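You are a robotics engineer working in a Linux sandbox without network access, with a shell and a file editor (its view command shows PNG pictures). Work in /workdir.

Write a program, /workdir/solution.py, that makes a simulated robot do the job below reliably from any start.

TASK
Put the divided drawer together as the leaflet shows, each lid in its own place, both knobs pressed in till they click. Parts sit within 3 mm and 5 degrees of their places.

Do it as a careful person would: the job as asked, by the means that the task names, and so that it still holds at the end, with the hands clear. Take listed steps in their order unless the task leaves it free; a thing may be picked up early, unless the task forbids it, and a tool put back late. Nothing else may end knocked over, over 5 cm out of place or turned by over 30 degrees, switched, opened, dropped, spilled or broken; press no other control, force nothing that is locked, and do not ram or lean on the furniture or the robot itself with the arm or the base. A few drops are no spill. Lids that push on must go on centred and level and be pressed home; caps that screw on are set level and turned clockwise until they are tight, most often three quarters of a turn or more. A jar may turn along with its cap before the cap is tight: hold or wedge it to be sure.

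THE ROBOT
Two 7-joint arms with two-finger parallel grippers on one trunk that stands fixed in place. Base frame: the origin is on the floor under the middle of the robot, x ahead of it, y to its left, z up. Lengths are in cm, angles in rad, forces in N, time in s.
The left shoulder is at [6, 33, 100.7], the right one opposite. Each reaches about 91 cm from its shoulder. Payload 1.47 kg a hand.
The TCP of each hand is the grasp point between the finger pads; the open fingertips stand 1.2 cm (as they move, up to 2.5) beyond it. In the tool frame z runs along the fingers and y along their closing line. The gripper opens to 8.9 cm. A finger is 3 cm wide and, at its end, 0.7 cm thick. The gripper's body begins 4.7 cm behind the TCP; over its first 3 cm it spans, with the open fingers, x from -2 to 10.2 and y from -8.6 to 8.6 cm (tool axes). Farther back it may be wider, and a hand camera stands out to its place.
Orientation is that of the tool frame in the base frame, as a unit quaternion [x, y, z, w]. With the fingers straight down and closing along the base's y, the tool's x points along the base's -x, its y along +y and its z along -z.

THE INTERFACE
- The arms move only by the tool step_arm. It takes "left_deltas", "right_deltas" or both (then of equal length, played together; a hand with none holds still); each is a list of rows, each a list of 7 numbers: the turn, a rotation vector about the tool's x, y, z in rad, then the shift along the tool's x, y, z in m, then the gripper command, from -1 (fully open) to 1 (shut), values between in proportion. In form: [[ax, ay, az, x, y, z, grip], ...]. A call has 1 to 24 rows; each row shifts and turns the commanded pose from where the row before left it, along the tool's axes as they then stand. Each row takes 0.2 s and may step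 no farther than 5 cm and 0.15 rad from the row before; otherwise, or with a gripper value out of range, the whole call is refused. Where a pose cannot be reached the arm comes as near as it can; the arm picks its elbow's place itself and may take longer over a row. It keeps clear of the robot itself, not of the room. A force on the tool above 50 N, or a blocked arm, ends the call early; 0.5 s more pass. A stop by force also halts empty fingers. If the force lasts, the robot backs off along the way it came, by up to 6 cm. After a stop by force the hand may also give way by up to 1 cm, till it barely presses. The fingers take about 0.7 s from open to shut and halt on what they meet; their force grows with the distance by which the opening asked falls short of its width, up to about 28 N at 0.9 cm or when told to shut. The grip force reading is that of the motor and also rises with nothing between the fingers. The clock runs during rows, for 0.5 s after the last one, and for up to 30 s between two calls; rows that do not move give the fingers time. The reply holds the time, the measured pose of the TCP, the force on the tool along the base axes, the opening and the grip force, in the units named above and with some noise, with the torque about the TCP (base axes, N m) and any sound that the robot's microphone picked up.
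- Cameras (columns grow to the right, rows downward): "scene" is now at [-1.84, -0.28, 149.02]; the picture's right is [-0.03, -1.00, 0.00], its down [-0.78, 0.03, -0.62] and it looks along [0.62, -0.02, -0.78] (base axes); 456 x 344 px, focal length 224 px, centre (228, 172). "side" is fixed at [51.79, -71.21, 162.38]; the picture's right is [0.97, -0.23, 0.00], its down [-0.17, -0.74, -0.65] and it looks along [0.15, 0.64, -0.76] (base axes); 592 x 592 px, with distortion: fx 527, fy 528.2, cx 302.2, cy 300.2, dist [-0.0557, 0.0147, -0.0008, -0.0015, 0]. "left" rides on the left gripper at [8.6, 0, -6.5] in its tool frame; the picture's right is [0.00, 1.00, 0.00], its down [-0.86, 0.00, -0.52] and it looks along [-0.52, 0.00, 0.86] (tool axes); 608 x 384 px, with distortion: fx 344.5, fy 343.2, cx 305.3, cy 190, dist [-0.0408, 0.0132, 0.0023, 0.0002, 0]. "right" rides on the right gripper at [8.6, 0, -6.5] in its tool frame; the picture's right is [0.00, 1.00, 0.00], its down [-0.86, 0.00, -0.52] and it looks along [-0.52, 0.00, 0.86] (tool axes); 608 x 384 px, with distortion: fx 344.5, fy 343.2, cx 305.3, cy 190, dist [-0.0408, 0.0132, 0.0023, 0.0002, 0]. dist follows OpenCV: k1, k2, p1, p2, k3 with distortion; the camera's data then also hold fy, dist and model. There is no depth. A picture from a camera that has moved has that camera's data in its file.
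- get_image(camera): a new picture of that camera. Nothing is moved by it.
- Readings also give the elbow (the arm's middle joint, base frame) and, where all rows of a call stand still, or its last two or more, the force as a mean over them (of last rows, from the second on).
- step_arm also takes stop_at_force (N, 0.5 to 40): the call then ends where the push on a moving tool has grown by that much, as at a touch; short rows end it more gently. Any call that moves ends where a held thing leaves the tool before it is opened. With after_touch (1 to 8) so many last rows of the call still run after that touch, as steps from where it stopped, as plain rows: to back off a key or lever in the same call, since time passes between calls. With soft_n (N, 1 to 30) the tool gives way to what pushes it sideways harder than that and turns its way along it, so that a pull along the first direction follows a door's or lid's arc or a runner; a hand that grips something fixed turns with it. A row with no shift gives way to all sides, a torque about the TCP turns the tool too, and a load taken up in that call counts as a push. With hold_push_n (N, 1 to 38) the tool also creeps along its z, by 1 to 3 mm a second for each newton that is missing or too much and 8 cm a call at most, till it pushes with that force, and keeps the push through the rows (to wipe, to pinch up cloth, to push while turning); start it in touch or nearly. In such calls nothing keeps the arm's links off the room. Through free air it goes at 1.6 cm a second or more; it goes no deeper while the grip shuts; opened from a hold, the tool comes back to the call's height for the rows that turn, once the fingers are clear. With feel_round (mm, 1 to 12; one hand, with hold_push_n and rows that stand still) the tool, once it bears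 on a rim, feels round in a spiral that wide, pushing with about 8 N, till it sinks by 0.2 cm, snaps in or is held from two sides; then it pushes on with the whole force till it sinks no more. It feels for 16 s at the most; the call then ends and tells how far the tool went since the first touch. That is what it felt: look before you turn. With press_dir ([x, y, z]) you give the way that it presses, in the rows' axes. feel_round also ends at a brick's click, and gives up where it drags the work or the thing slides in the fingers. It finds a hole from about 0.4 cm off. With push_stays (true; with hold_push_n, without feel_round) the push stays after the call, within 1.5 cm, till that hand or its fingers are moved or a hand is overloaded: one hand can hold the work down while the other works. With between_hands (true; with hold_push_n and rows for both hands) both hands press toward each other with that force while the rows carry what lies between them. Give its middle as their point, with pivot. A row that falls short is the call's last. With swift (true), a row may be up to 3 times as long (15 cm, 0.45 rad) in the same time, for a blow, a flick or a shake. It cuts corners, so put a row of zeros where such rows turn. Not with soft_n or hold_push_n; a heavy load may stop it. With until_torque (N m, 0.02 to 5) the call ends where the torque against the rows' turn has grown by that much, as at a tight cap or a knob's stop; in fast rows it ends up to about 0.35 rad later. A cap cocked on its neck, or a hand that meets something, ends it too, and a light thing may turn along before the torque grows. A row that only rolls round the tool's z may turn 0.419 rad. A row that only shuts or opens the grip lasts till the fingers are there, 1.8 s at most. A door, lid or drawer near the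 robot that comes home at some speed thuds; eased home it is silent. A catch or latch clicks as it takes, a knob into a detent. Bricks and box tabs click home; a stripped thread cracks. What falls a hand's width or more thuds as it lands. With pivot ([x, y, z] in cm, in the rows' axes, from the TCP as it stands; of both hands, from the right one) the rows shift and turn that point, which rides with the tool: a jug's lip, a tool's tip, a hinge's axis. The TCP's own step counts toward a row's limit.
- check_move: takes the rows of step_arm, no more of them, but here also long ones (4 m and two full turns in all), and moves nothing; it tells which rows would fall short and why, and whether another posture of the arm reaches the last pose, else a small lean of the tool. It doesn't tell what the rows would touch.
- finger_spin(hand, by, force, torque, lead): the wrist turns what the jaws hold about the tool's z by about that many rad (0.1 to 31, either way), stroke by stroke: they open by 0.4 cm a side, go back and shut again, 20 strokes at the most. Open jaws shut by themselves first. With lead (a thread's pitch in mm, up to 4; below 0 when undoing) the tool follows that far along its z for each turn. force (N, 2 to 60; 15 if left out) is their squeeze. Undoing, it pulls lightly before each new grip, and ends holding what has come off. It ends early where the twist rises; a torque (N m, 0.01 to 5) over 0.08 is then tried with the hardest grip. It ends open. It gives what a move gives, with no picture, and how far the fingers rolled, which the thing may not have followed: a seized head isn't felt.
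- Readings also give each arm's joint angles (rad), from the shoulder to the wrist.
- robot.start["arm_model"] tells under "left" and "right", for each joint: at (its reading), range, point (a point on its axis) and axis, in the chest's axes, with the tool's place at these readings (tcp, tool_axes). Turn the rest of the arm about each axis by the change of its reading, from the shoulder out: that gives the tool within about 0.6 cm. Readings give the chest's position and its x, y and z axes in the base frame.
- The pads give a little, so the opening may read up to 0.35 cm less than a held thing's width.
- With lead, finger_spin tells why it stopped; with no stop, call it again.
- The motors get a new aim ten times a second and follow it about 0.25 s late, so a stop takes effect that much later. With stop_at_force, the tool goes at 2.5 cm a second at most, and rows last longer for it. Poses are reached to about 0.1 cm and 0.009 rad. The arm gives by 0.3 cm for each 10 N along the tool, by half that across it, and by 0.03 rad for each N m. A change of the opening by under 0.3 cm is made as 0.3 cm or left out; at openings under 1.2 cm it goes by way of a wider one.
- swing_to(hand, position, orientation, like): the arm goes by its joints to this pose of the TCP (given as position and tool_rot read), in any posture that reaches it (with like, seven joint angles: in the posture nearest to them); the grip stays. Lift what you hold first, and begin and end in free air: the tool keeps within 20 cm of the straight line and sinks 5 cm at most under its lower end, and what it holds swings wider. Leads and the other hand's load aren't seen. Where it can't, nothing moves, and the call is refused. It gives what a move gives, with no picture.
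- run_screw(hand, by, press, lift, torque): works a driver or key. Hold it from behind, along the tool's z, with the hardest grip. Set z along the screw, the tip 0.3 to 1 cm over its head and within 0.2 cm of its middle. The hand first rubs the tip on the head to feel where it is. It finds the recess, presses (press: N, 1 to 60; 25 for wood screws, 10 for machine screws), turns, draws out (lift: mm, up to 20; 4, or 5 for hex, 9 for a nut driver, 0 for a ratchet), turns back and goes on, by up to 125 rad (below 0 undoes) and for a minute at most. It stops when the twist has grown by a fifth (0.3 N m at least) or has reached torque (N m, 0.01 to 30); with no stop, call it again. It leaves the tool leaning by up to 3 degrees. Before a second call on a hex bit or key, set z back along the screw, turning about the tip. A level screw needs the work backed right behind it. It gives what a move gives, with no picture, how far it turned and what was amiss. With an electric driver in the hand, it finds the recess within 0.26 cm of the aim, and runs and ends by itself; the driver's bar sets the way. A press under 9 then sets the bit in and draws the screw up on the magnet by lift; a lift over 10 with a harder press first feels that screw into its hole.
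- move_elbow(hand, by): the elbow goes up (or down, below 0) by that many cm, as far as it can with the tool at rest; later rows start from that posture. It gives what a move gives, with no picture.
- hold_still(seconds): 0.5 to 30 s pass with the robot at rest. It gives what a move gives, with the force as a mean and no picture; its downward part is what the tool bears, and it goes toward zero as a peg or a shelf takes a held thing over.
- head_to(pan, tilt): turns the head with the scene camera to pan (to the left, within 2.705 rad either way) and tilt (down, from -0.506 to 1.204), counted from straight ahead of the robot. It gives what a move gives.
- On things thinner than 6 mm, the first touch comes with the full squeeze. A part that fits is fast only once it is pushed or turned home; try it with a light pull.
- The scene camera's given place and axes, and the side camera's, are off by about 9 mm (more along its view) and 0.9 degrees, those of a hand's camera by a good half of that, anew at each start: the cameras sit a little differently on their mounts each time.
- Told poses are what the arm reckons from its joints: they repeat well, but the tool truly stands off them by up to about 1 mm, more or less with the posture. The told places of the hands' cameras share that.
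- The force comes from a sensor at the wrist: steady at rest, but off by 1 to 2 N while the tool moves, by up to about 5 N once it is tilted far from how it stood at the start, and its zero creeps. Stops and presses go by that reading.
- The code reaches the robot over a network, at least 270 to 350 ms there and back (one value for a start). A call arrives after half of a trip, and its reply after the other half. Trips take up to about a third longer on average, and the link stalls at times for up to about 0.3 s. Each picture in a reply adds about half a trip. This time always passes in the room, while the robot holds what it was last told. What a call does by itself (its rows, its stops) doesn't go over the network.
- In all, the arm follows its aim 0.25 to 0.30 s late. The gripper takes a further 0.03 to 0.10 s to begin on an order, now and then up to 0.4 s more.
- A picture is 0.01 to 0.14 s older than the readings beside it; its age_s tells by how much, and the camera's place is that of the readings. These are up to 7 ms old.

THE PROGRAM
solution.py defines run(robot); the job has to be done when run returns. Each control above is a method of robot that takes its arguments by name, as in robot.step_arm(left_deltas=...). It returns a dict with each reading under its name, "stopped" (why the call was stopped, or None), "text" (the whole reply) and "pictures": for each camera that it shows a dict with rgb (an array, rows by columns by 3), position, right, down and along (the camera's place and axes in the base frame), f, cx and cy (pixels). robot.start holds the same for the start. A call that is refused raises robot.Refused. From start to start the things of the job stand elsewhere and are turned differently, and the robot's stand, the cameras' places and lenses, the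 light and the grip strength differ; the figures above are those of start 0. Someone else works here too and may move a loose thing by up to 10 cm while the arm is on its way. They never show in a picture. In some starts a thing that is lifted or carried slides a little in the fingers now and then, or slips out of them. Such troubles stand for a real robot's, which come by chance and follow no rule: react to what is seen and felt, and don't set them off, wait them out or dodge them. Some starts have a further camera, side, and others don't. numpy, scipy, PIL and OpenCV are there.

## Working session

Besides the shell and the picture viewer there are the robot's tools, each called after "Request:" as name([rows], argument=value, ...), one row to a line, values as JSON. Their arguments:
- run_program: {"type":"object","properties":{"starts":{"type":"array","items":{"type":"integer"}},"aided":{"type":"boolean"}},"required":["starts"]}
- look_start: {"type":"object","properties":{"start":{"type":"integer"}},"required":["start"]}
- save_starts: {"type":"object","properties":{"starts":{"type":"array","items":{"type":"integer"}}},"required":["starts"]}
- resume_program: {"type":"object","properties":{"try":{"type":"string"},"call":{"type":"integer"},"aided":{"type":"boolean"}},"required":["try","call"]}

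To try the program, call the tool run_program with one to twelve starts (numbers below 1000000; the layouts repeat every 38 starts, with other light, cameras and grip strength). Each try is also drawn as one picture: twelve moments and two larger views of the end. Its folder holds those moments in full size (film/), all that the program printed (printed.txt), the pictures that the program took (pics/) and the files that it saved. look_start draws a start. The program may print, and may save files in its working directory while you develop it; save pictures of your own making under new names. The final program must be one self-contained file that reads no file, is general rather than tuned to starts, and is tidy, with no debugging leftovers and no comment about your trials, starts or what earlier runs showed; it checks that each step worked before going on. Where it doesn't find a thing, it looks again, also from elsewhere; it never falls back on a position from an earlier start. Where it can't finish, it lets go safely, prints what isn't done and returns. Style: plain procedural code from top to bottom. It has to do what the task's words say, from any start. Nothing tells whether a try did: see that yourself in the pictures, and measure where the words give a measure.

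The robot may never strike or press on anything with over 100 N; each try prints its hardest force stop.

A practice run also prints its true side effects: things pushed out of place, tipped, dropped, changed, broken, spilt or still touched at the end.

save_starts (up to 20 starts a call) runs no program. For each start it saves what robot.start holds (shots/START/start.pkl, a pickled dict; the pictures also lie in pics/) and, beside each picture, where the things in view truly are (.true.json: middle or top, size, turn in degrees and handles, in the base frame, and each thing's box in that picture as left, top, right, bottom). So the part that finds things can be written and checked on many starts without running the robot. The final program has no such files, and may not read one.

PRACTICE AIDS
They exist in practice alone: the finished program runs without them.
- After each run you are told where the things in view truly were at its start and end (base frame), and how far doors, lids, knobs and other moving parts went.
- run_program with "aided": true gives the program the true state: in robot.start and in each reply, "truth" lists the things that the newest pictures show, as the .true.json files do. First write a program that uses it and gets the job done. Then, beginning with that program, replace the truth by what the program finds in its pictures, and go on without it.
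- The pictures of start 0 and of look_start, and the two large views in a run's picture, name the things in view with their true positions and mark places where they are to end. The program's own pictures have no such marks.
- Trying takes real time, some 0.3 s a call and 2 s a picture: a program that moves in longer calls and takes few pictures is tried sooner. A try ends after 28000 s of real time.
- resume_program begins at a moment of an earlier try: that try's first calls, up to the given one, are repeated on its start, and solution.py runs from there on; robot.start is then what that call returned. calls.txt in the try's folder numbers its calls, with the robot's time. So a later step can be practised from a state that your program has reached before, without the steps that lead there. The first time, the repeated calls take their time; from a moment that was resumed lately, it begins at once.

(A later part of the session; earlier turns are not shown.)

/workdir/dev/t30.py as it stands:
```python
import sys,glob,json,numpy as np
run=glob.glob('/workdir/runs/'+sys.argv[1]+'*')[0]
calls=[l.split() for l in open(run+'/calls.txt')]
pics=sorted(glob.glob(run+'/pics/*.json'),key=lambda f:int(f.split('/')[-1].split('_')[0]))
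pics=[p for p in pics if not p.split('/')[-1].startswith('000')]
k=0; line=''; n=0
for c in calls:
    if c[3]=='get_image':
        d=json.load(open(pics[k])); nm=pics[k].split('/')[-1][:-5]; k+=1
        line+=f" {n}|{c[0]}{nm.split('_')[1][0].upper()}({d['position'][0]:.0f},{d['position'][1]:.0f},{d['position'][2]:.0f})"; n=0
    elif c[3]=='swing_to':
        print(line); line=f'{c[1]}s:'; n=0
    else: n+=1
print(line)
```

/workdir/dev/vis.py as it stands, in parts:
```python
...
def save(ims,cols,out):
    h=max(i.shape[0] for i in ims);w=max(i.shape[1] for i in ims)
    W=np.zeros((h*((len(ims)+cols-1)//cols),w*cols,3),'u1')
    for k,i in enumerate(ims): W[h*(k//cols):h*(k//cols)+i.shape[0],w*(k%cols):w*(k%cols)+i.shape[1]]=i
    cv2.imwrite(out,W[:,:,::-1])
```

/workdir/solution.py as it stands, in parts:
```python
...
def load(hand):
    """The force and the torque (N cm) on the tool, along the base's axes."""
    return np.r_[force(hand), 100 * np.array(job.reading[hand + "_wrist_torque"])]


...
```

Request:
run_program(starts=[555,556,557,558,559,560,561,562,564,565,566,568])

```text
start 555: the program ran to its end; ended at 1919 s after 900 calls; force stops 0; side effects: none; picture: runs/058_start555/film.png
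truly, at the start (base frame, cm): drawer bottom middle [63.8, 7.9, 74.5], turned 19.0 degrees; left drawer side middle [62.7, 23.5, 78.1], turned -90.0 degrees; right drawer side middle [65.7, -21.5, 78.1], turned -90.0 degrees; drawer back middle [62.0, 37.0, 77.6], turned 0.0 degrees; oak drawer front middle [62.0, 42.0, 78.1], turned 0.0 degrees; long divider middle [62.0, 32.5, 76.6], turned 0.0 degrees; long divider middle [62.0, 28.0, 76.6], turned 0.0 degrees; short divider middle [65.0, -26.0, 76.6], turned 0.0 degrees; short divider middle [65.0, -30.5, 76.6], turned 0.0 degrees; short divider middle [65.0, -35.0, 76.6], turned 0.0 degrees; short divider middle [65.0, -39.5, 76.6], turned 0.0 degrees; walnut lid middle [65.9, -48.7, 75.3], turned -142.0 degrees; maple lid middle [44.8, -30.6, 75.3], turned -83.0 degrees; cherry lid middle [51.5, -47.6, 75.3], turned 161.0 degrees; walnut knob middle [48.1, -12.9, 76.9], turned -90.0 degrees; walnut knob middle [48.1, -18.1, 76.9], turned -90.0 degrees
truly, at the end (base frame, cm): drawer bottom middle [64.1, 5.2, 74.5], turned 90.0 degrees; left drawer side middle [64.3, 18.4, 77.5], turned -90.0 degrees; right drawer side middle [64.5, -8.1, 77.5], turned -90.0 degrees; drawer back middle [71.8, 5.2, 78.0], turned -89.0 degrees; oak drawer front middle [55.2, 5.2, 77.5], turned -90.0 degrees; long divider middle [66.3, 5.2, 77.0], turned -89.0 degrees; long divider middle [61.1, 5.1, 77.0], turned -89.0 degrees; short divider middle [63.6, 13.0, 77.0], turned 0.0 degrees; short divider middle [63.7, 7.8, 77.0], turned 0.0 degrees; short divider middle [63.7, 2.6, 77.0], turned -180.0 degrees; short divider middle [63.8, -2.6, 77.0], turned 0.0 degrees; walnut lid middle [63.7, 10.4, 79.6], turned -90.0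 degrees; maple lid middle [63.7, 5.2, 79.6], turned -90.0 degrees; cherry lid middle [63.8, 0.0, 79.6], turned -179.0 degrees; walnut knob middle [53.6, -0.1, 77.8], turned -90.0 degrees; walnut knob middle [53.5, 10.3, 77.8], turned -90.0 degrees
The drawer is put together.

start 556: the program ran to its end; ended at 1665 s after 815 calls; force stops 0; side effects: none; picture: runs/058_start556/film.png
truly, at the start (base frame, cm): drawer bottom middle [50.8, 7.6, 74.5], turned -121.0 degrees; left drawer side middle [57.7, 28.5, 78.1], turned -90.0 degrees; right drawer side middle [60.7, -16.5, 78.1], turned -90.0 degrees; drawer back middle [57.0, 42.0, 77.6], turned 0.0 degrees; oak drawer front middle [57.0, 47.0, 78.1], turned 0.0 degrees; long divider middle [57.0, 37.5, 76.6], turned 0.0 degrees; long divider middle [57.0, 33.0, 76.6], turned 0.0 degrees; short divider middle [60.0, -21.0, 76.6], turned 0.0 degrees; short divider middle [60.0, -25.5, 76.6], turned 0.0 degrees; short divider middle [60.0, -30.0, 76.6], turned 0.0 degrees; short divider middle [60.0, -34.5, 76.6], turned 0.0 degrees; walnut lid middle [44.1, -41.1, 75.3], turned -149.0 degrees; maple lid middle [62.7, -47.8, 75.3], turned 144.0 degrees; cherry lid middle [70.2, -4.3, 75.3], turned -76.0 degrees; walnut knob middle [43.1, -7.9, 76.9], turned -90.0 degrees; walnut knob middle [43.1, -13.1, 76.9], turned -90.0 degrees
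truly, at the end (base frame, cm): drawer bottom middle [59.3, 10.4, 74.5], turned -91.0 degrees; left drawer side middle [59.8, 23.7, 77.5], turned -91.0 degrees; right drawer side middle [59.5, -2.9, 77.5], turned -91.0 degrees; drawer back middle [67.0, 10.3, 78.0], turned -91.0 degrees; oak drawer front middle [50.4, 10.5, 77.5], turned -91.0 degrees; long divider middle [61.5, 10.4, 77.0], turned -91.0 degrees; long divider middle [56.3, 10.4, 77.0], turned -91.0 degrees; short divider middle [59.0, 18.2, 77.0], turned 0.0 degrees; short divider middle [59.0, 13.0, 77.0], turned 0.0 degrees; short divider middle [58.9, 7.8, 77.0], turned 0.0 degrees; short divider middle [58.8, 2.6, 77.0], turned -1.0 degrees; walnut lid middle [59.0, 15.6, 79.6], turned -91.0 degrees; maple lid middle [58.9, 10.4, 79.6], turned -90.0 degrees; cherry lid middle [58.8, 5.2, 79.6], turned -1.0 degrees; walnut knob middle [48.7, 5.3, 77.8], turned -91.0 degrees; walnut knob middle [48.8, 15.7, 77.8], turned -91.0 degrees
The drawer is put together.

start 557: the program ran to its end; ended at 1544 s after 742 calls; force stops 0; side effects: none; picture: runs/058_start557/film.png
truly, at the start (base frame, cm): drawer bottom middle [68.1, 4.1, 74.5], turned 72.0 degrees; left drawer side middle [62.7, 23.5, 78.1], turned -90.0 degrees; right drawer side middle [65.7, -21.5, 78.1], turned -90.0 degrees; drawer back middle [62.0, 37.0, 77.6], turned 0.0 degrees; oak drawer front middle [62.0, 42.0, 78.1], turned 0.0 degrees; long divider middle [62.0, 32.5, 76.6], turned 0.0 degrees; long divider middle [62.0, 28.0, 76.6], turned 0.0 degrees; short divider middle [65.0, -26.0, 76.6], turned 0.0 degrees; short divider middle [65.0, -30.5, 76.6], turned 0.0 degrees; short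 divider middle [65.0, -35.0, 76.6], turned 0.0 degrees; short divider middle [65.0, -39.5, 76.6], turned 0.0 degrees; walnut lid middle [48.7, -28.9, 75.3], turned -170.0 degrees; maple lid middle [51.5, -36.4, 75.3], turned 0.0 degrees; cherry lid middle [52.3, -51.2, 75.3], turned 141.0 degrees; walnut knob middle [48.1, -12.9, 76.9], turned -90.0 degrees; walnut knob middle [48.1, -18.1, 76.9], turned -90.0 degrees
truly, at the end (base frame, cm): drawer bottom middle [64.3, 5.3, 74.5], turned 89.0 degrees; left drawer side middle [64.7, 18.6, 77.5], turned -91.0 degrees; right drawer side middle [64.4, -8.0, 77.5], turned -91.0 degrees; drawer back middle [71.9, 5.2, 78.0], turned -91.0 degrees; oak drawer front middle [55.4, 5.4, 77.5], turned -91.0 degrees; long divider middle [66.5, 5.3, 77.0], turned -91.0 degrees; long divider middle [61.3, 5.3, 77.0], turned -91.0 degrees; short divider middle [64.0, 13.1, 77.0], turned 0.0 degrees; short divider middle [63.9, 7.9, 77.0], turned 0.0 degrees; short divider middle [63.9, 2.7, 77.0], turned 0.0 degrees; short divider middle [63.8, -2.5, 77.0], turned 0.0 degrees; walnut lid middle [63.9, 10.5, 79.6], turned 180.0 degrees; maple lid middle [63.9, 5.3, 79.6], turned -1.0 degrees; cherry lid middle [63.8, 0.1, 79.6], turned 179.0 degrees; walnut knob middle [53.6, 0.2, 77.8], turned -91.0 degrees; walnut knob middle [53.7, 10.6, 77.8], turned -91.0 degrees
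The drawer is put together.

start 558: the program ran to its end; ended at 1645 s after 801 calls; force stops 0; side effects: none; picture: runs/058_start558/film.png
truly, at the start (base frame, cm): drawer bottom middle [66.6, 15.7, 74.5], turned -170.0 degrees; left drawer side middle [62.7, 38.5, 78.1], turned -90.0 degrees; right drawer side middle [65.7, -6.5, 78.1], turned -90.0 degrees; drawer back middle [62.0, 52.0, 77.6], turned 0.0 degrees; oak drawer front middle [62.0, 57.0, 78.1], turned 0.0 degrees; long divider middle [62.0, 47.5, 76.6], turned 0.0 degrees; long divider middle [62.0, 43.0, 76.6], turned 0.0 degrees; short divider middle [65.0, -11.0, 76.6], turned 0.0 degrees; short divider middle [65.0, -15.5, 76.6], turned 0.0 degrees; short divider middle [65.0, -20.0, 76.6], turned 0.0 degrees; short divider middle [65.0, -24.5, 76.6], turned 0.0 degrees; walnut lid middle [57.1, -34.2, 75.3], turned -44.0 degrees; maple lid middle [47.4, -30.3, 75.3], turned -57.0 degrees; cherry lid middle [49.3, -12.7, 75.3], turned -154.0 degrees; walnut knob middle [48.1, 2.1, 76.9], turned -90.0 degrees; walnut knob middle [48.1, -3.1, 76.9], turned -90.0 degrees
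truly, at the end (base frame, cm): drawer bottom middle [64.5, 20.4, 74.5], turned 91.0 degrees; left drawer side middle [64.5, 33.7, 77.5], turned -89.0 degrees; right drawer side middle [65.0, 7.2, 77.5], turned -89.0 degrees; drawer back middle [72.1, 20.6, 78.0], turned -89.0 degrees; oak drawer front middle [55.5, 20.3, 77.5], turned -89.0 degrees; long divider middle [66.7, 20.5, 77.0], turned -89.0 degrees; long divider middle [61.5, 20.4, 77.0], turned -89.0 degrees; short divider middle [63.9, 28.2, 77.0], turned 1.0 degrees; short divider middle [64.0, 23.0, 77.0], turned 1.0 degrees; short divider middle [64.1, 17.8, 77.0], turned 1.0 degrees; short divider middle [64.2, 12.6, 77.0], turned 1.0 degrees; walnut lid middle [64.0, 25.6, 79.6], turned 0.0 degrees; maple lid middle [64.1, 20.5, 79.6], turned 1.0 degrees; cherry lid middle [64.2, 15.3, 79.6], turned -89.0 degrees; walnut knob middle [53.8, 25.5, 77.8], turned -89.0 degrees; walnut knob middle [54.0, 15.1, 77.8], turned -89.0 degrees
The drawer is put together.

start 559: the program ran to its end; ended at 1570 s after 768 calls; force stops 0; side effects: none; picture: runs/058_start559/film.png
truly, at the start (base frame, cm): drawer bottom middle [70.6, -0.9, 74.5], turned -90.0 degrees; left drawer side middle [62.7, 23.5, 78.1], turned -90.0 degrees; right drawer side middle [65.7, -21.5, 78.1], turned -90.0 degrees; drawer back middle [62.0, 37.0, 77.6], turned 0.0 degrees; oak drawer front middle [62.0, 42.0, 78.1], turned 0.0 degrees; long divider middle [62.0, 32.5, 76.6], turned 0.0 degrees; long divider middle [62.0, 28.0, 76.6], turned 0.0 degrees; short divider middle [65.0, -26.0, 76.6], turned 0.0 degrees; short divider middle [65.0, -30.5, 76.6], turned 0.0 degrees; short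 divider middle [65.0, -35.0, 76.6], turned 0.0 degrees; short divider middle [65.0, -39.5, 76.6], turned 0.0 degrees; walnut lid middle [58.1, -47.9, 75.3], turned -17.0 degrees; maple lid middle [46.2, -32.9, 75.3], turned -28.0 degrees; cherry lid middle [47.2, -3.9, 75.3], turned 171.0 degrees; walnut knob middle [48.1, -12.9, 76.9], turned -90.0 degrees; walnut knob middle [48.1, -18.1, 76.9], turned -90.0 degrees
truly, at the end (base frame, cm): drawer bottom middle [64.3, 5.9, 74.5], turned -91.0 degrees; left drawer side middle [64.8, 19.2, 77.5], turned -91.0 degrees; right drawer side middle [64.4, -7.3, 77.5], turned -91.0 degrees; drawer back middle [72.0, 5.8, 78.0], turned -91.0 degrees; oak drawer front middle [55.4, 6.0, 77.5], turned -91.0 degrees; long divider middle [66.5, 5.9, 77.0], turned -91.0 degrees; long divider middle [61.3, 6.0, 77.0], turned -91.0 degrees; short divider middle [64.0, 13.7, 77.0], turned -1.0 degrees; short divider middle [63.9, 8.5, 77.0], turned -1.0 degrees; short divider middle [63.9, 3.3, 77.0], turned -1.0 degrees; short divider middle [63.8, -1.9, 77.0], turned -1.0 degrees; walnut lid middle [64.0, 11.1, 79.6], turned -1.0 degrees; maple lid middle [63.9, 5.9, 79.6], turned -1.0 degrees; cherry lid middle [63.8, 0.7, 79.6], turned 0.0 degrees; walnut knob middle [53.6, 0.8, 77.8], turned -91.0 degrees; walnut knob middle [53.8, 11.2, 77.8], turned -91.0 degrees
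The drawer is put together.

start 560: the program ran to its end; ended at 1861 s after 890 calls; force stops 0; side effects: none; picture: runs/058_start560/film.png
truly, at the start (base frame, cm): drawer bottom middle [56.9, -2.9, 74.5], turned 166.0 degrees; left drawer side middle [62.7, 23.5, 78.1], turned -90.0 degrees; right drawer side middle [65.7, -21.5, 78.1], turned -90.0 degrees; drawer back middle [62.0, 37.0, 77.6], turned 0.0 degrees; oak drawer front middle [62.0, 42.0, 78.1], turned 0.0 degrees; long divider middle [62.0, 32.5, 76.6], turned 0.0 degrees; long divider middle [62.0, 28.0, 76.6], turned 0.0 degrees; short divider middle [65.0, -26.0, 76.6], turned 0.0 degrees; short divider middle [65.0, -30.5, 76.6], turned 0.0 degrees; short divider middle [65.0, -35.0, 76.6], turned 0.0 degrees; short divider middle [65.0, -39.5, 76.6], turned 0.0 degrees; walnut lid middle [48.4, -27.0, 75.3], turned -124.0 degrees; maple lid middle [48.4, -37.5, 75.3], turned -160.0 degrees; cherry lid middle [46.8, -50.4, 75.3], turned -103.0 degrees; walnut knob middle [48.1, -12.9, 76.9], turned -90.0 degrees; walnut knob middle [48.1, -18.1, 76.9], turned -90.0 degrees
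truly, at the end (base frame, cm): drawer bottom middle [64.1, 4.9, 74.5], turned 90.0 degrees; left drawer side middle [64.4, 18.2, 77.5], turned -90.0 degrees; right drawer side middle [64.3, -8.3, 77.5], turned -90.0 degrees; drawer back middle [71.8, 4.9, 78.0], turned -90.0 degrees; oak drawer front middle [55.2, 5.0, 77.5], turned -90.0 degrees; long divider middle [66.3, 4.9, 77.0], turned -90.0 degrees; long divider middle [61.1, 4.9, 77.0], turned -90.0 degrees; short divider middle [63.7, 12.7, 77.0], turned 0.0 degrees; short divider middle [63.7, 7.5, 77.0], turned 0.0 degrees; short divider middle [63.7, 2.3, 77.0], turned 0.0 degrees; short divider middle [63.7, -2.9, 77.0], turned 0.0 degrees; walnut lid middle [63.7, 10.1, 79.6], turned -91.0 degrees; maple lid middle [63.7, 4.9, 79.6], turned 180.0 degrees; cherry lid middle [63.7, -0.3, 79.6], turned -90.0 degrees; walnut knob middle [53.5, -0.2, 77.8], turned -90.0 degrees; walnut knob middle [53.5, 10.2, 77.8], turned -90.0 degrees
The drawer is put together.

start 561: the program ran to its end; ended at 1627 s after 797 calls; force stops 0; side effects: none; picture: runs/058_start561/film.png
truly, at the start (base frame, cm): drawer bottom middle [62.0, 5.4, 74.5], turned 121.0 degrees; left drawer side middle [67.7, 28.5, 78.1], turned -90.0 degrees; right drawer side middle [70.7, -16.5, 78.1], turned -90.0 degrees; drawer back middle [67.0, 42.0, 77.6], turned 0.0 degrees; oak drawer front middle [67.0, 47.0, 78.1], turned 0.0 degrees; long divider middle [67.0, 37.5, 76.6], turned 0.0 degrees; long divider middle [67.0, 33.0, 76.6], turned 0.0 degrees; short divider middle [70.0, -21.0, 76.6], turned 0.0 degrees; short divider middle [70.0, -25.5, 76.6], turned 0.0 degrees; short divider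 middle [70.0, -30.0, 76.6], turned 0.0 degrees; short divider middle [70.0, -34.5, 76.6], turned 0.0 degrees; walnut lid middle [52.9, -46.7, 75.3], turned -57.0 degrees; maple lid middle [78.1, -43.3, 75.3], turned -112.0 degrees; cherry lid middle [55.7, -22.9, 75.3], turned 160.0 degrees; walnut knob middle [53.1, -7.9, 76.9], turned -90.0 degrees; walnut knob middle [53.1, -13.1, 76.9], turned -90.0 degrees
truly, at the end (base frame, cm): drawer bottom middle [68.8, 10.1, 74.5], turned 91.0 degrees; left drawer side middle [68.8, 23.4, 77.5], turned -89.0 degrees; right drawer side middle [69.4, -3.1, 77.5], turned -89.0 degrees; drawer back middle [76.5, 10.2, 78.0], turned -89.0 degrees; oak drawer front middle [59.9, 10.0, 77.5], turned -89.0 degrees; long divider middle [71.0, 10.1, 77.0], turned -89.0 degrees; long divider middle [65.8, 10.0, 77.0], turned -89.0 degrees; short divider middle [68.3, 17.9, 77.0], turned 1.0 degrees; short divider middle [68.4, 12.7, 77.0], turned 1.0 degrees; short divider middle [68.5, 7.5, 77.0], turned 1.0 degrees; short divider middle [68.6, 2.3, 77.0], turned 1.0 degrees; walnut lid middle [68.3, 15.3, 79.6], turned 1.0 degrees; maple lid middle [68.4, 10.1, 79.6], turned -89.0 degrees; cherry lid middle [68.5, 4.9, 79.6], turned -179.0 degrees; walnut knob middle [58.3, 4.8, 77.8], turned -89.0 degrees; walnut knob middle [58.1, 15.2, 77.8], turned -89.0 degrees
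The drawer is put together.

start 562: the program ran to its end; ended at 1762 s after 838 calls; force stops 0; side effects: none; picture: runs/058_start562/film.png
truly, at the start (base frame, cm): drawer bottom middle [60.6, 2.1, 74.5], turned -174.0 degrees; left drawer side middle [67.7, 18.5, 78.1], turned -90.0 degrees; right drawer side middle [70.7, -26.5, 78.1], turned -90.0 degrees; drawer back middle [67.0, 32.0, 77.6], turned 0.0 degrees; oak drawer front middle [67.0, 37.0, 78.1], turned 0.0 degrees; long divider middle [67.0, 27.5, 76.6], turned 0.0 degrees; long divider middle [67.0, 23.0, 76.6], turned 0.0 degrees; short divider middle [70.0, -31.0, 76.6], turned 0.0 degrees; short divider middle [70.0, -35.5, 76.6], turned 0.0 degrees; short divider middle [70.0, -40.0, 76.6], turned 0.0 degrees; short divider middle [70.0, -44.5, 76.6], turned 0.0 degrees; walnut lid middle [56.7, -34.8, 75.3], turned -61.0 degrees; maple lid middle [65.3, -18.1, 75.3], turned 164.0 degrees; cherry lid middle [75.1, -19.3, 75.3], turned 21.0 degrees; walnut knob middle [53.1, -17.9, 76.9], turned -90.0 degrees; walnut knob middle [53.1, -23.1, 76.9], turned -90.0 degrees
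truly, at the end (base frame, cm): drawer bottom middle [69.7, -0.3, 74.5], turned 90.0 degrees; left drawer side middle [69.9, 12.9, 77.5], turned -90.0 degrees; right drawer side middle [70.0, -13.6, 77.5], turned -90.0 degrees; drawer back middle [77.3, -0.3, 78.0], turned -90.0 degrees; oak drawer front middle [60.7, -0.3, 77.5], turned -90.0 degrees; long divider middle [71.9, -0.3, 77.0], turned -90.0 degrees; long divider middle [66.7, -0.3, 77.0], turned -90.0 degrees; short divider middle [69.2, 7.5, 77.0], turned 0.0 degrees; short divider middle [69.3, 2.3, 77.0], turned 0.0 degrees; short divider middle [69.3, -2.9, 77.0], turned 0.0 degrees; short divider middle [69.3, -8.1, 77.0], turned 0.0 degrees; walnut lid middle [69.3, 4.9, 79.6], turned -90.0 degrees; maple lid middle [69.3, -0.3, 79.6], turned 180.0 degrees; cherry lid middle [69.3, -5.5, 79.6], turned 0.0 degrees; walnut knob middle [59.1, -5.5, 77.8], turned -90.0 degrees; walnut knob middle [59.1, 4.9, 77.8], turned -90.0 degrees
The drawer is put together.

start 564: the program ran to its end; ended at 1495 s after 742 calls; force stops 0; side effects: none; picture: runs/058_start564/film.png
truly, at the start (base frame, cm): drawer bottom middle [68.2, 5.3, 74.5], turned 79.0 degrees; left drawer side middle [72.7, 23.5, 78.1], turned -90.0 degrees; right drawer side middle [75.7, -21.5, 78.1], turned -90.0 degrees; drawer back middle [72.0, 37.0, 77.6], turned 0.0 degrees; oak drawer front middle [72.0, 42.0, 78.1], turned 0.0 degrees; long divider middle [72.0, 32.5, 76.6], turned 0.0 degrees; long divider middle [72.0, 28.0, 76.6], turned 0.0 degrees; short divider middle [75.0, -26.0, 76.6], turned 0.0 degrees; short divider middle [75.0, -30.5, 76.6], turned 0.0 degrees; short divider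 middle [75.0, -35.0, 76.6], turned 0.0 degrees; short divider middle [75.0, -39.5, 76.6], turned 0.0 degrees; walnut lid middle [63.0, -47.7, 75.3], turned -83.0 degrees; maple lid middle [72.3, -14.3, 75.3], turned -21.0 degrees; cherry lid middle [59.0, -25.8, 75.3], turned 40.0 degrees; walnut knob middle [58.1, -12.9, 76.9], turned -90.0 degrees; walnut knob middle [58.1, -18.1, 76.9], turned -90.0 degrees
truly, at the end (base frame, cm): drawer bottom middle [74.4, 5.3, 74.5], turned 92.0 degrees; left drawer side middle [74.1, 18.5, 77.5], turned -88.0 degrees; right drawer side middle [75.2, -8.0, 77.5], turned -88.0 degrees; drawer back middle [82.0, 5.5, 78.0], turned -88.0 degrees; oak drawer front middle [65.5, 4.9, 77.5], turned -88.0 degrees; long divider middle [76.6, 5.3, 77.0], turned -88.0 degrees; long divider middle [71.4, 5.1, 77.0], turned -88.0 degrees; short divider middle [73.7, 13.0, 77.0], turned 2.0 degrees; short divider middle [73.9, 7.8, 77.0], turned 2.0 degrees; short divider middle [74.1, 2.6, 77.0], turned 2.0 degrees; short divider middle [74.3, -2.6, 77.0], turned 2.0 degrees; walnut lid middle [73.8, 10.4, 79.6], turned -88.0 degrees; maple lid middle [74.0, 5.2, 79.6], turned 3.0 degrees; cherry lid middle [74.2, 0.0, 79.6], turned 2.0 degrees; walnut knob middle [64.0, -0.4, 77.8], turned -88.0 degrees; walnut knob middle [63.6, 10.0, 77.8], turned -88.0 degrees
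The drawer is put together.

start 565: the program ran to its end; ended at 1738 s after 831 calls; force stops 0; side effects: none; picture: runs/058_start565/film.png
truly, at the start (base frame, cm): drawer bottom middle [74.4, 10.1, 74.5], turned 171.0 degrees; left drawer side middle [67.7, 38.5, 78.1], turned -90.0 degrees; right drawer side middle [70.7, -6.5, 78.1], turned -90.0 degrees; drawer back middle [67.0, 52.0, 77.6], turned 0.0 degrees; oak drawer front middle [67.0, 57.0, 78.1], turned 0.0 degrees; long divider middle [67.0, 47.5, 76.6], turned 0.0 degrees; long divider middle [67.0, 43.0, 76.6], turned 0.0 degrees; short divider middle [70.0, -11.0, 76.6], turned 0.0 degrees; short divider middle [70.0, -15.5, 76.6], turned 0.0 degrees; short divider middle [70.0, -20.0, 76.6], turned 0.0 degrees; short divider middle [70.0, -24.5, 76.6], turned 0.0 degrees; walnut lid middle [54.1, -18.4, 75.3], turned 134.0 degrees; maple lid middle [65.0, -37.1, 75.3], turned 13.0 degrees; cherry lid middle [54.7, 15.3, 75.3], turned 135.0 degrees; walnut knob middle [53.1, 2.1, 76.9], turned -90.0 degrees; walnut knob middle [53.1, -3.1, 76.9], turned -90.0 degrees
truly, at the end (base frame, cm): drawer bottom middle [69.3, 20.8, 74.5], turned 91.0 degrees; left drawer side middle [69.3, 34.0, 77.5], turned -89.0 degrees; right drawer side middle [69.9, 7.5, 77.5], turned -89.0 degrees; drawer back middle [76.9, 20.9, 78.0], turned -89.0 degrees; oak drawer front middle [60.3, 20.6, 77.5], turned -89.0 degrees; long divider middle [71.5, 20.8, 77.0], turned -89.0 degrees; long divider middle [66.3, 20.7, 77.0], turned -89.0 degrees; short divider middle [68.7, 28.6, 77.0], turned 1.0 degrees; short divider middle [68.8, 23.4, 77.0], turned 1.0 degrees; short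 divider middle [68.9, 18.2, 77.0], turned 1.0 degrees; short divider middle [69.1, 13.0, 77.0], turned 1.0 degrees; walnut lid middle [68.8, 26.0, 79.6], turned -179.0 degrees; maple lid middle [68.9, 20.8, 79.6], turned 91.0 degrees; cherry lid middle [69.0, 15.5, 79.6], turned -89.0 degrees; walnut knob middle [58.6, 25.8, 77.8], turned -89.0 degrees; walnut knob middle [58.8, 15.4, 77.8], turned -89.0 degrees
The drawer is put together.

start 566: the program ran to its end; ended at 1519 s after 769 calls; force stops 0; side effects: none; picture: runs/058_start566/film.png
truly, at the start (base frame, cm): drawer bottom middle [60.6, 15.8, 74.5], turned -46.0 degrees; left drawer side middle [67.7, 38.5, 78.1], turned -90.0 degrees; right drawer side middle [70.7, -6.5, 78.1], turned -90.0 degrees; drawer back middle [67.0, 52.0, 77.6], turned 0.0 degrees; oak drawer front middle [67.0, 57.0, 78.1], turned 0.0 degrees; long divider middle [67.0, 47.5, 76.6], turned 0.0 degrees; long divider middle [67.0, 43.0, 76.6], turned 0.0 degrees; short divider middle [70.0, -11.0, 76.6], turned 0.0 degrees; short divider middle [70.0, -15.5, 76.6], turned 0.0 degrees; short divider middle [70.0, -20.0, 76.6], turned 0.0 degrees; short divider middle [70.0, -24.5, 76.6], turned 0.0 degrees; walnut lid middle [68.5, -36.5, 75.3], turned 89.0 degrees; maple lid middle [55.8, -24.7, 75.3], turned -96.0 degrees; cherry lid middle [53.3, -11.2, 75.3], turned -115.0 degrees; walnut knob middle [53.1, 2.1, 76.9], turned -90.0 degrees; walnut knob middle [53.1, -3.1, 76.9], turned -90.0 degrees
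truly, at the end (base frame, cm): drawer bottom middle [69.7, 20.0, 74.5], turned -93.0 degrees; left drawer side middle [70.6, 33.2, 77.5], turned -93.0 degrees; right drawer side middle [69.3, 6.8, 77.5], turned -93.0 degrees; drawer back middle [77.3, 19.7, 78.0], turned -93.0 degrees; oak drawer front middle [60.7, 20.5, 77.5], turned -93.0 degrees; long divider middle [71.9, 19.9, 77.0], turned -93.0 degrees; long divider middle [66.7, 20.1, 77.0], turned -93.0 degrees; short divider middle [69.6, 27.8, 77.0], turned -3.0 degrees; short divider middle [69.4, 22.6, 77.0], turned -3.0 degrees; short divider middle [69.2, 17.4, 77.0], turned -3.0 degrees; short divider middle [68.9, 12.2, 77.0], turned -3.0 degrees; walnut lid middle [69.5, 25.2, 79.6], turned 177.0 degrees; maple lid middle [69.3, 20.0, 79.6], turned -3.0 degrees; cherry lid middle [69.0, 14.9, 79.6], turned -93.0 degrees; walnut knob middle [59.3, 25.7, 77.8], turned -93.0 degrees; walnut knob middle [58.8, 15.4, 77.8], turned -93.0 degrees
The drawer is put together.

start 568: the program ran to its end; ended at 1595 s after 792 calls; force stops 0; side effects: none; picture: runs/058_start568/film.png
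truly, at the start (base frame, cm): drawer bottom middle [69.3, 8.1, 74.5], turned -58.0 degrees; left drawer side middle [72.7, 33.5, 78.1], turned -90.0 degrees; right drawer side middle [75.7, -11.5, 78.1], turned -90.0 degrees; drawer back middle [72.0, 47.0, 77.6], turned 0.0 degrees; oak drawer front middle [72.0, 52.0, 78.1], turned 0.0 degrees; long divider middle [72.0, 42.5, 76.6], turned 0.0 degrees; long divider middle [72.0, 38.0, 76.6], turned 0.0 degrees; short divider middle [75.0, -16.0, 76.6], turned 0.0 degrees; short divider middle [75.0, -20.5, 76.6], turned 0.0 degrees; short divider middle [75.0, -25.0, 76.6], turned 0.0 degrees; short divider middle [75.0, -29.5, 76.6], turned 0.0 degrees; walnut lid middle [59.6, -20.2, 75.3], turned -133.0 degrees; maple lid middle [84.2, -38.5, 75.3], turned 133.0 degrees; cherry lid middle [60.2, -32.3, 75.3], turned -169.0 degrees; walnut knob middle [58.1, -2.9, 76.9], turned -90.0 degrees; walnut knob middle [58.1, -8.1, 76.9], turned -90.0 degrees
truly, at the end (base frame, cm): drawer bottom middle [74.3, 14.7, 74.5], turned -90.0 degrees; left drawer side middle [74.6, 28.0, 77.5], turned -90.0 degrees; right drawer side middle [74.5, 1.5, 77.5], turned -90.0 degrees; drawer back middle [82.0, 14.7, 78.0], turned -90.0 degrees; oak drawer front middle [65.3, 14.7, 77.5], turned -90.0 degrees; long divider middle [76.5, 14.7, 77.0], turned -90.0 degrees; long divider middle [71.3, 14.7, 77.0], turned -90.0 degrees; short divider middle [73.9, 22.5, 77.0], turned 180.0 degrees; short divider middle [73.9, 17.3, 77.0], turned 0.0 degrees; short divider middle [73.9, 12.1, 77.0], turned 0.0 degrees; short divider middle [73.9, 6.9, 77.0], turned 0.0 degrees; walnut lid middle [74.0, 19.9, 79.6], turned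 -91.0 degrees; maple lid middle [73.9, 14.7, 79.6], turned 179.0 degrees; cherry lid middle [73.9, 9.5, 79.6], turned 179.0 degrees; walnut knob middle [63.7, 9.5, 77.8], turned -90.0 degrees; walnut knob middle [63.7, 19.9, 77.8], turned -90.0 degrees
The drawer is put together.
```

```bash
cd /workdir; cat > dev/t31b.py <<'EOF'
D={555:"64.1 5.2 64.3 18.4 64.5 -8.1 71.8 5.2 55.2 5.2 66.3 5.2 61.1 5.1 63.6 13.0 63.7 7.8 63.7 2.6 63.8 -2.6 63.7 10.4 63.7 5.2 63.8 0.0 53.6 -0.1 53.5 10.3",
556:"59.3 10.4 59.8 23.7 59.5 -2.9 67.0 10.3 50.4 10.5 61.5 10.4 56.3 10.4 59.0 18.2 59.0 13.0 58.9 7.8 58.8 2.6 59.0 15.6 58.9 10.4 58.8 5.2 48.7 5.3 48.8 15.7",
557:"64.3 5.3 64.7 18.6 64.4 -8.0 71.9 5.2 55.4 5.4 66.5 5.3 61.3 5.3 64.0 13.1 63.9 7.9 63.9 2.7 63.8 -2.5 63.9 10.5 63.9 5.3 63.8 0.1 53.6 0.2 53.7 10.6",
558:"64.5 20.4 64.5 33.7 65.0 7.2 72.1 20.6 55.5 20.3 66.7 20.5 61.5 20.4 63.9 28.2 64.0 23.0 64.1 17.8 64.2 12.6 64.0 25.6 64.1 20.5 64.2 15.3 54.0 15.1 53.8 25.5",
559:"64.3 5.9 64.8 19.2 64.4 -7.3 72.0 5.8 55.4 6.0 66.5 5.9 61.3 6.0 64.0 13.7 63.9 8.5 63.9 3.3 63.8 -1.9 64.0 11.1 63.9 5.9 63.8 0.7 53.6 0.8 53.8 11.2",
560:"64.1 4.9 64.4 18.2 64.3 -8.3 71.8 4.9 55.2 5.0 66.3 4.9 61.1 4.9 63.7 12.7 63.7 7.5 63.7 2.3 63.7 -2.9 63.7 10.1 63.7 4.9 63.7 -0.3 53.5 -0.2 53.5 10.2",
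561:"68.8 10.1 68.8 23.4 69.4 -3.1 76.5 10.2 59.9 10.0 71.0 10.1 65.8 10.0 68.3 17.9 68.4 12.7 68.5 7.5 68.6 2.3 68.3 15.3 68.4 10.1 68.5 4.9 58.3 4.8 58.1 15.2",
562:"69.7 -0.3 69.9 12.9 70.0 -13.6 77.3 -0.3 60.7 -0.3 71.9 -0.3 66.7 -0.3 69.2 7.5 69.3 2.3 69.3 -2.9 69.3 -8.1 69.3 4.9 69.3 -0.3 69.3 -5.5 59.1 -5.5 59.1 4.9",
564:"74.4 5.3 74.1 18.5 75.2 -8.0 82.0 5.5 65.5 4.9 76.6 5.3 71.4 5.1 73.7 13.0 73.9 7.8 74.1 2.6 74.3 -2.6 73.8 10.4 74.0 5.2 74.2 0.0 64.0 -0.4 63.6 10.0",
565:"69.3 20.8 69.3 34.0 69.9 7.5 76.9 20.9 60.3 20.6 71.5 20.8 66.3 20.7 68.7 28.6 68.8 23.4 68.9 18.2 69.1 13.0 68.8 26.0 68.9 20.8 69.0 15.5 58.8 15.4 58.6 25.8",
566:"69.7 20.0 70.6 33.2 69.3 6.8 77.3 19.7 60.7 20.5 71.9 19.9 66.7 20.1 69.6 27.8 69.4 22.6 69.2 17.4 68.9 12.2 69.5 25.2 69.3 20.0 69.0 14.9 58.8 15.4 59.3 25.7",
568:"74.3 14.7 74.6 28.0 74.5 1.5 82.0 14.7 65.3 14.7 76.5 14.7 71.3 14.7 73.9 22.5 73.9 17.3 73.9 12.1 73.9 6.9 74.0 19.9 73.9 14.7 73.9 9.5 63.7 9.5 63.7 19.9"}
EOF
python3 dev/t31.py | cut -d' ' -f1,11,12 | tr '\n' ';'; echo; cmp solution.py /tmp/final_057.py && cmp solution.py runs/058_start568/solution.py && echo same; grep -nE "open\(|pickle|truth|note\(" solution.py | head -3
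cat > dev/t32.py <<'EOF'
import glob,json,numpy as np
from PIL import Image, ImageDraw
ims=[]
for run in sorted(glob.glob('/workdir/runs/05[78]_start*')):
    pics=[p for p in sorted(glob.glob(run+'/pics/*.json'),key=lambda f:int(f.split('/')[-1].split('_')[0])) if not p.split('/')[-1].startswith('000') and 'scene' not in p][19:]
    D=[json.load(open(p)) for p in pics]; z=[d['position'][2] for d in D]; yaw=[np.degrees(np.arctan2(d['right'][1],d['right'][0])) for d in D]
    w=lambda a:(a+180)%360-180
    hits=[i for i in range(len(D)-2) if min(z[i:i+3])>104 and abs(w(yaw[i+1]-yaw[i])-70)<15 and abs(w(yaw[i+2]-yaw[i])+70)<15]
    if hits: print(run[-3:],len(hits),'searches')
    for i in hits:
        im=Image.open(pics[i][:-4]+'png').resize((304,192)); ImageDraw.Draw(im).text((3,3),run[-3:]+' '+pics[i].split('/')[-1][:-5],fill=(255,255,0)); ims.append(im)
S=Image.new('RGB',(304*5,192*((len(ims)+4)//5)))
for i,im in enumerate(ims): S.paste(im,(304*(i%5),192*(i//5)))
S.save('/workdir/v/a.png')
EOF
python3 dev/t32.py
```

```text
555 0.09 cm;556 0.11 cm;557 0.06 cm;558 0.11 cm;559 0.09 cm;560 0.08 cm;561 0.12 cm;562 0.08 cm;564 0.11 cm;565 0.10 cm;566 0.09 cm;568 0.09 cm;
same
551 1 searches
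554 7 searches
555 3 searches
556 1 searches
560 2 searches
561 1 searches
565 1 searches
```

View /workdir/v/a.png

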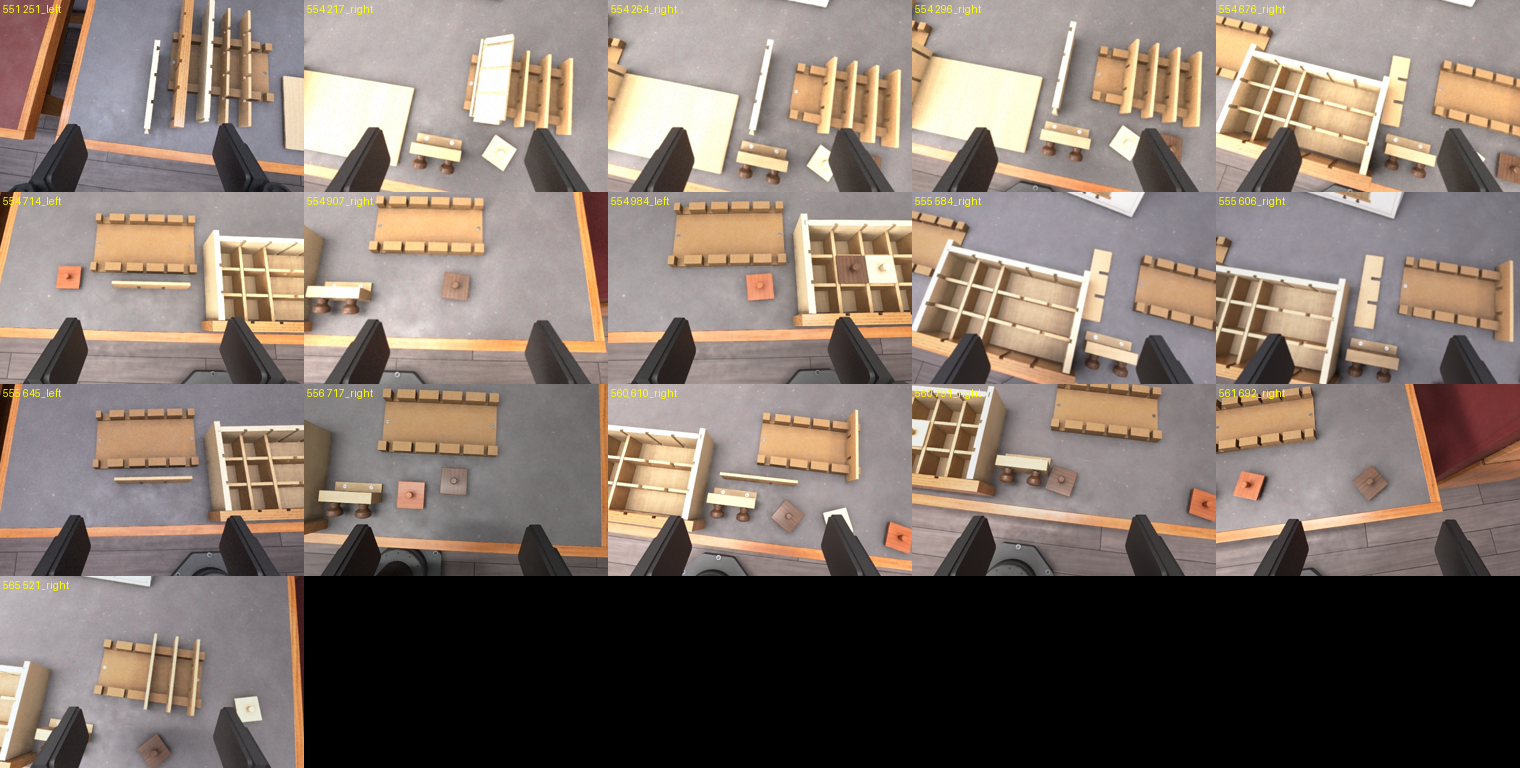

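```bash
cd /workdir; python3 dev/t30.py 058_start556 | grep -B1 -A1 -E "^1[23][0-9][0-9]" | cut -c1-200 | tail -9; echo; python3 dev/t30.py 058_start560 | awk -F's:' '$1>1050 && $1<1640' | cut -c1-230; echo; python3 dev/t30.py 058_start561 | awk -F's:' '$1>1230 && $1<1400' | cut -c1-200; echo;  python3 dev/t30.py 058_start565 | awk -F's:' '$1>880 && $1<1130' | cut -c1-200
```

```text
1192.0s: 3|594R(70,-53,89) 5|600R(70,-53,84) 3|604R(43,16,93) 2|607R(48,19,90) 1|609R(48,19,89) 4|614R(55,13,107)
1244.6s: 3|620R(53,-43,89) 5|626R(52,-43,84) 2|629R(55,16,93) 2|632R(54,21,90) 1|634R(54,21,89) 2|637R(54,22,89) 2|640R(54,22,89) 4|645L(58,8,115)
1309.0s: 7|655R(49,-28,110) 1|657R(46,-29,108) 1|659R(52,-20,107) 2|662R(52,-38,107)
1358.8s: 3|668R(57,-29,90) 5|674R(57,-29,84) 2|677R(44,21,93) 2|680R(48,24,90) 1|682R(48,24,89) 4|687R(55,13,107)
1409.2s: 2|693L(46,-29,89) 5|699L(46,-29,84) 2|702L(54,9,93) 2|705L(57,4,90) 1|707L(57,5,88) 4|712L(56,8,107) 8|721L(68,8,115)

1164.7s: 7|553R(48,-21,111) 1|555R(58,-9,110) 2|558R(60,-30,110)
1210.0s: 3|564R(55,-12,89) 5|570R(55,-12,84) 2|573R(67,-2,94) 1|575R(56,-2,94) 1|577R(62,2,95) 1|579R(62,2,92) 40|620R(61,7,107)
1325.3s: 3|626R(74,-40,89) 5|632R(74,-40,85) 2|635R(67,-8,95) 1|637R(56,-8,95) 1|639R(62,-3,95) 1|641R(62,-3,92) 40|682R(61,7,107)
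1441.0s: 3|688R(57,-35,90) 5|694R(57,-35,84) 2|697R(59,0,93) 2|700R(62,5,90) 1|702R(62,5,88) 4|707R(61,7,107)
1486.9s: 3|713R(57,-25,89) 5|719R(57,-26,84)
1513.9s: 2|727R(48,-17,110) 1|729R(42,-24,107) 1|731R(51,-13,107) 1|733R(53,-32,107)
1546.8s: 1|737L(63,2,115)
1558.6s: 2|743R(56,-18,89) 5|749R(56,-18,84) 2|752R(54,17,93) 2|755R(59,16,91) 1|757R(59,16,89) 4|762R(61,7,107)
1604.9s: 3|768R(55,-52,90) 5|774R(55,-52,84) 2|777R(59,-5,93) 2|780R(62,-1,90) 1|782R(62,-1,89) 4|787R(61,8,107)

1243.6s: 3|617R(60,-48,91) 5|623R(60,-48,86)
1270.5s: 2|630R(53,-47,110) 1|632R(46,-46,107) 1|634R(58,-38,107) 1|636R(55,-56,107)
1303.0s: 1|640L(67,8,115)
1314.7s: 2|646R(60,-48,91) 5|652R(60,-48,86) 2|655R(57,21,95) 2|658R(63,20,92) 1|660R(63,20,90) 4|665R(65,13,107)
1361.3s: 3|671R(64,-26,89) 5|677R(64,-26,84) 2|680R(64,0,93) 2|683R(66,5,90) 1|685R(66,5,89) 4|690R(65,13,107)

884.0s: 2|393L(75,-11,94) 5|399L(75,-11,88) 2|402L(65,34,98) 1|404L(58,33,98) 1|406L(63,29,98) 1|408L(63,28,96) 43|452L(66,20,107)
1001.2s: 1|457R(75,-15,93)
1014.8s: 2|463L(68,19,114)
1025.2s: 1|467R(63,-16,111) 1|469R(72,-5,110) 1|471R(71,-27,110)
1051.0s: 2|476R(75,-15,94) 5|482R(75,-15,89) 2|485R(66,18,98) 1|487R(58,18,98) 1|489R(62,23,98) 1|491R(62,23,96) 38|530R(62,21,108)
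```

View /workdir/runs/058_start568/film.png

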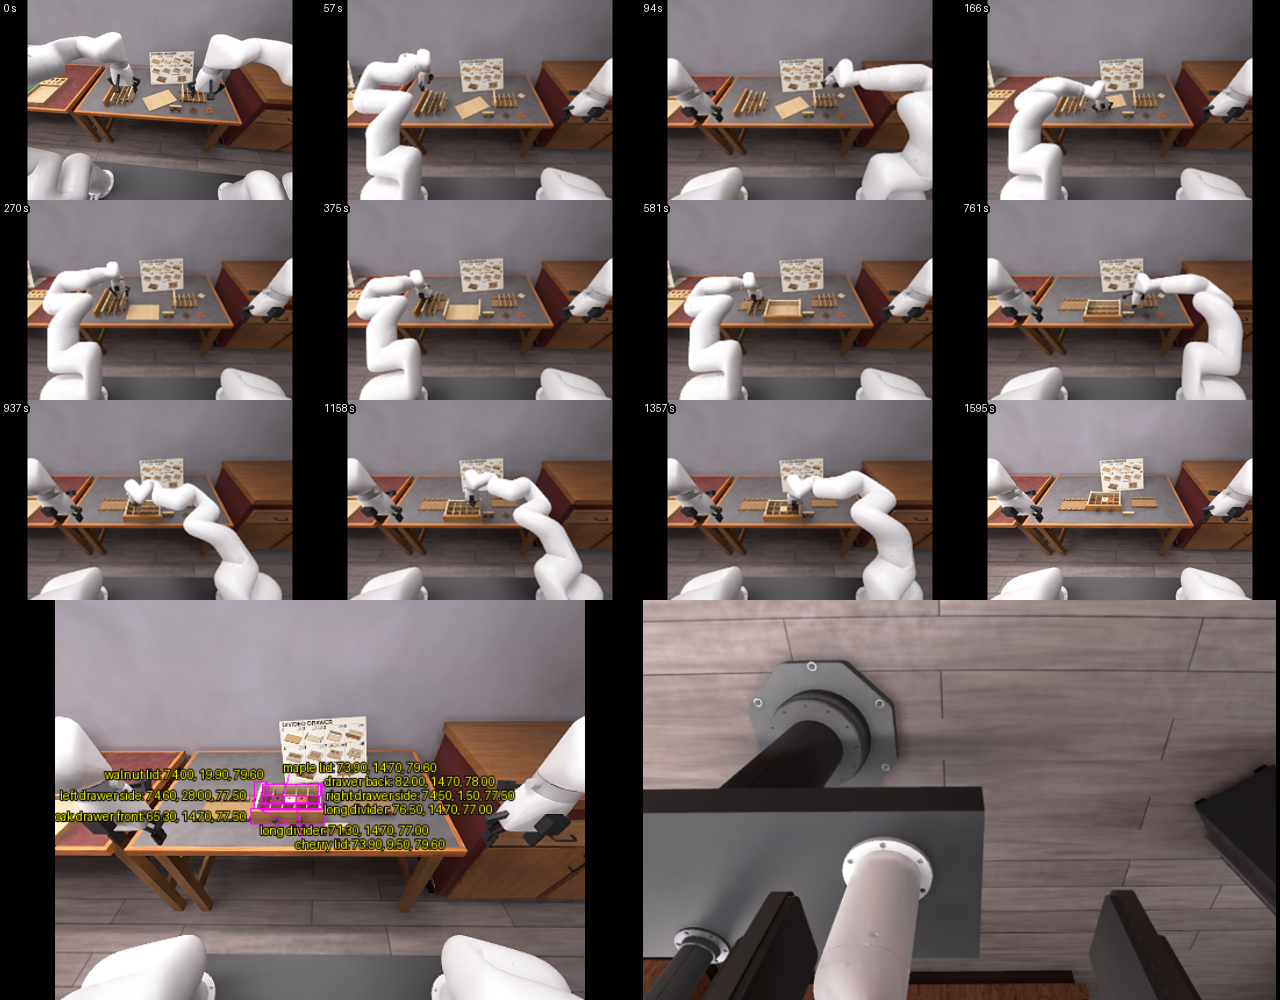

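```bash
cd /workdir && cmp solution.py runs/058_start568/solution.py && echo same_as_tested; python3 -m py_compile solution.py && echo compiles; wc -l solution.py; grep -nE "open\(|pickle|imwrite|imread|np\.load|np\.save|truth" solution.py | head
```

```text
same_as_tested
compiles
2535 solution.py
```

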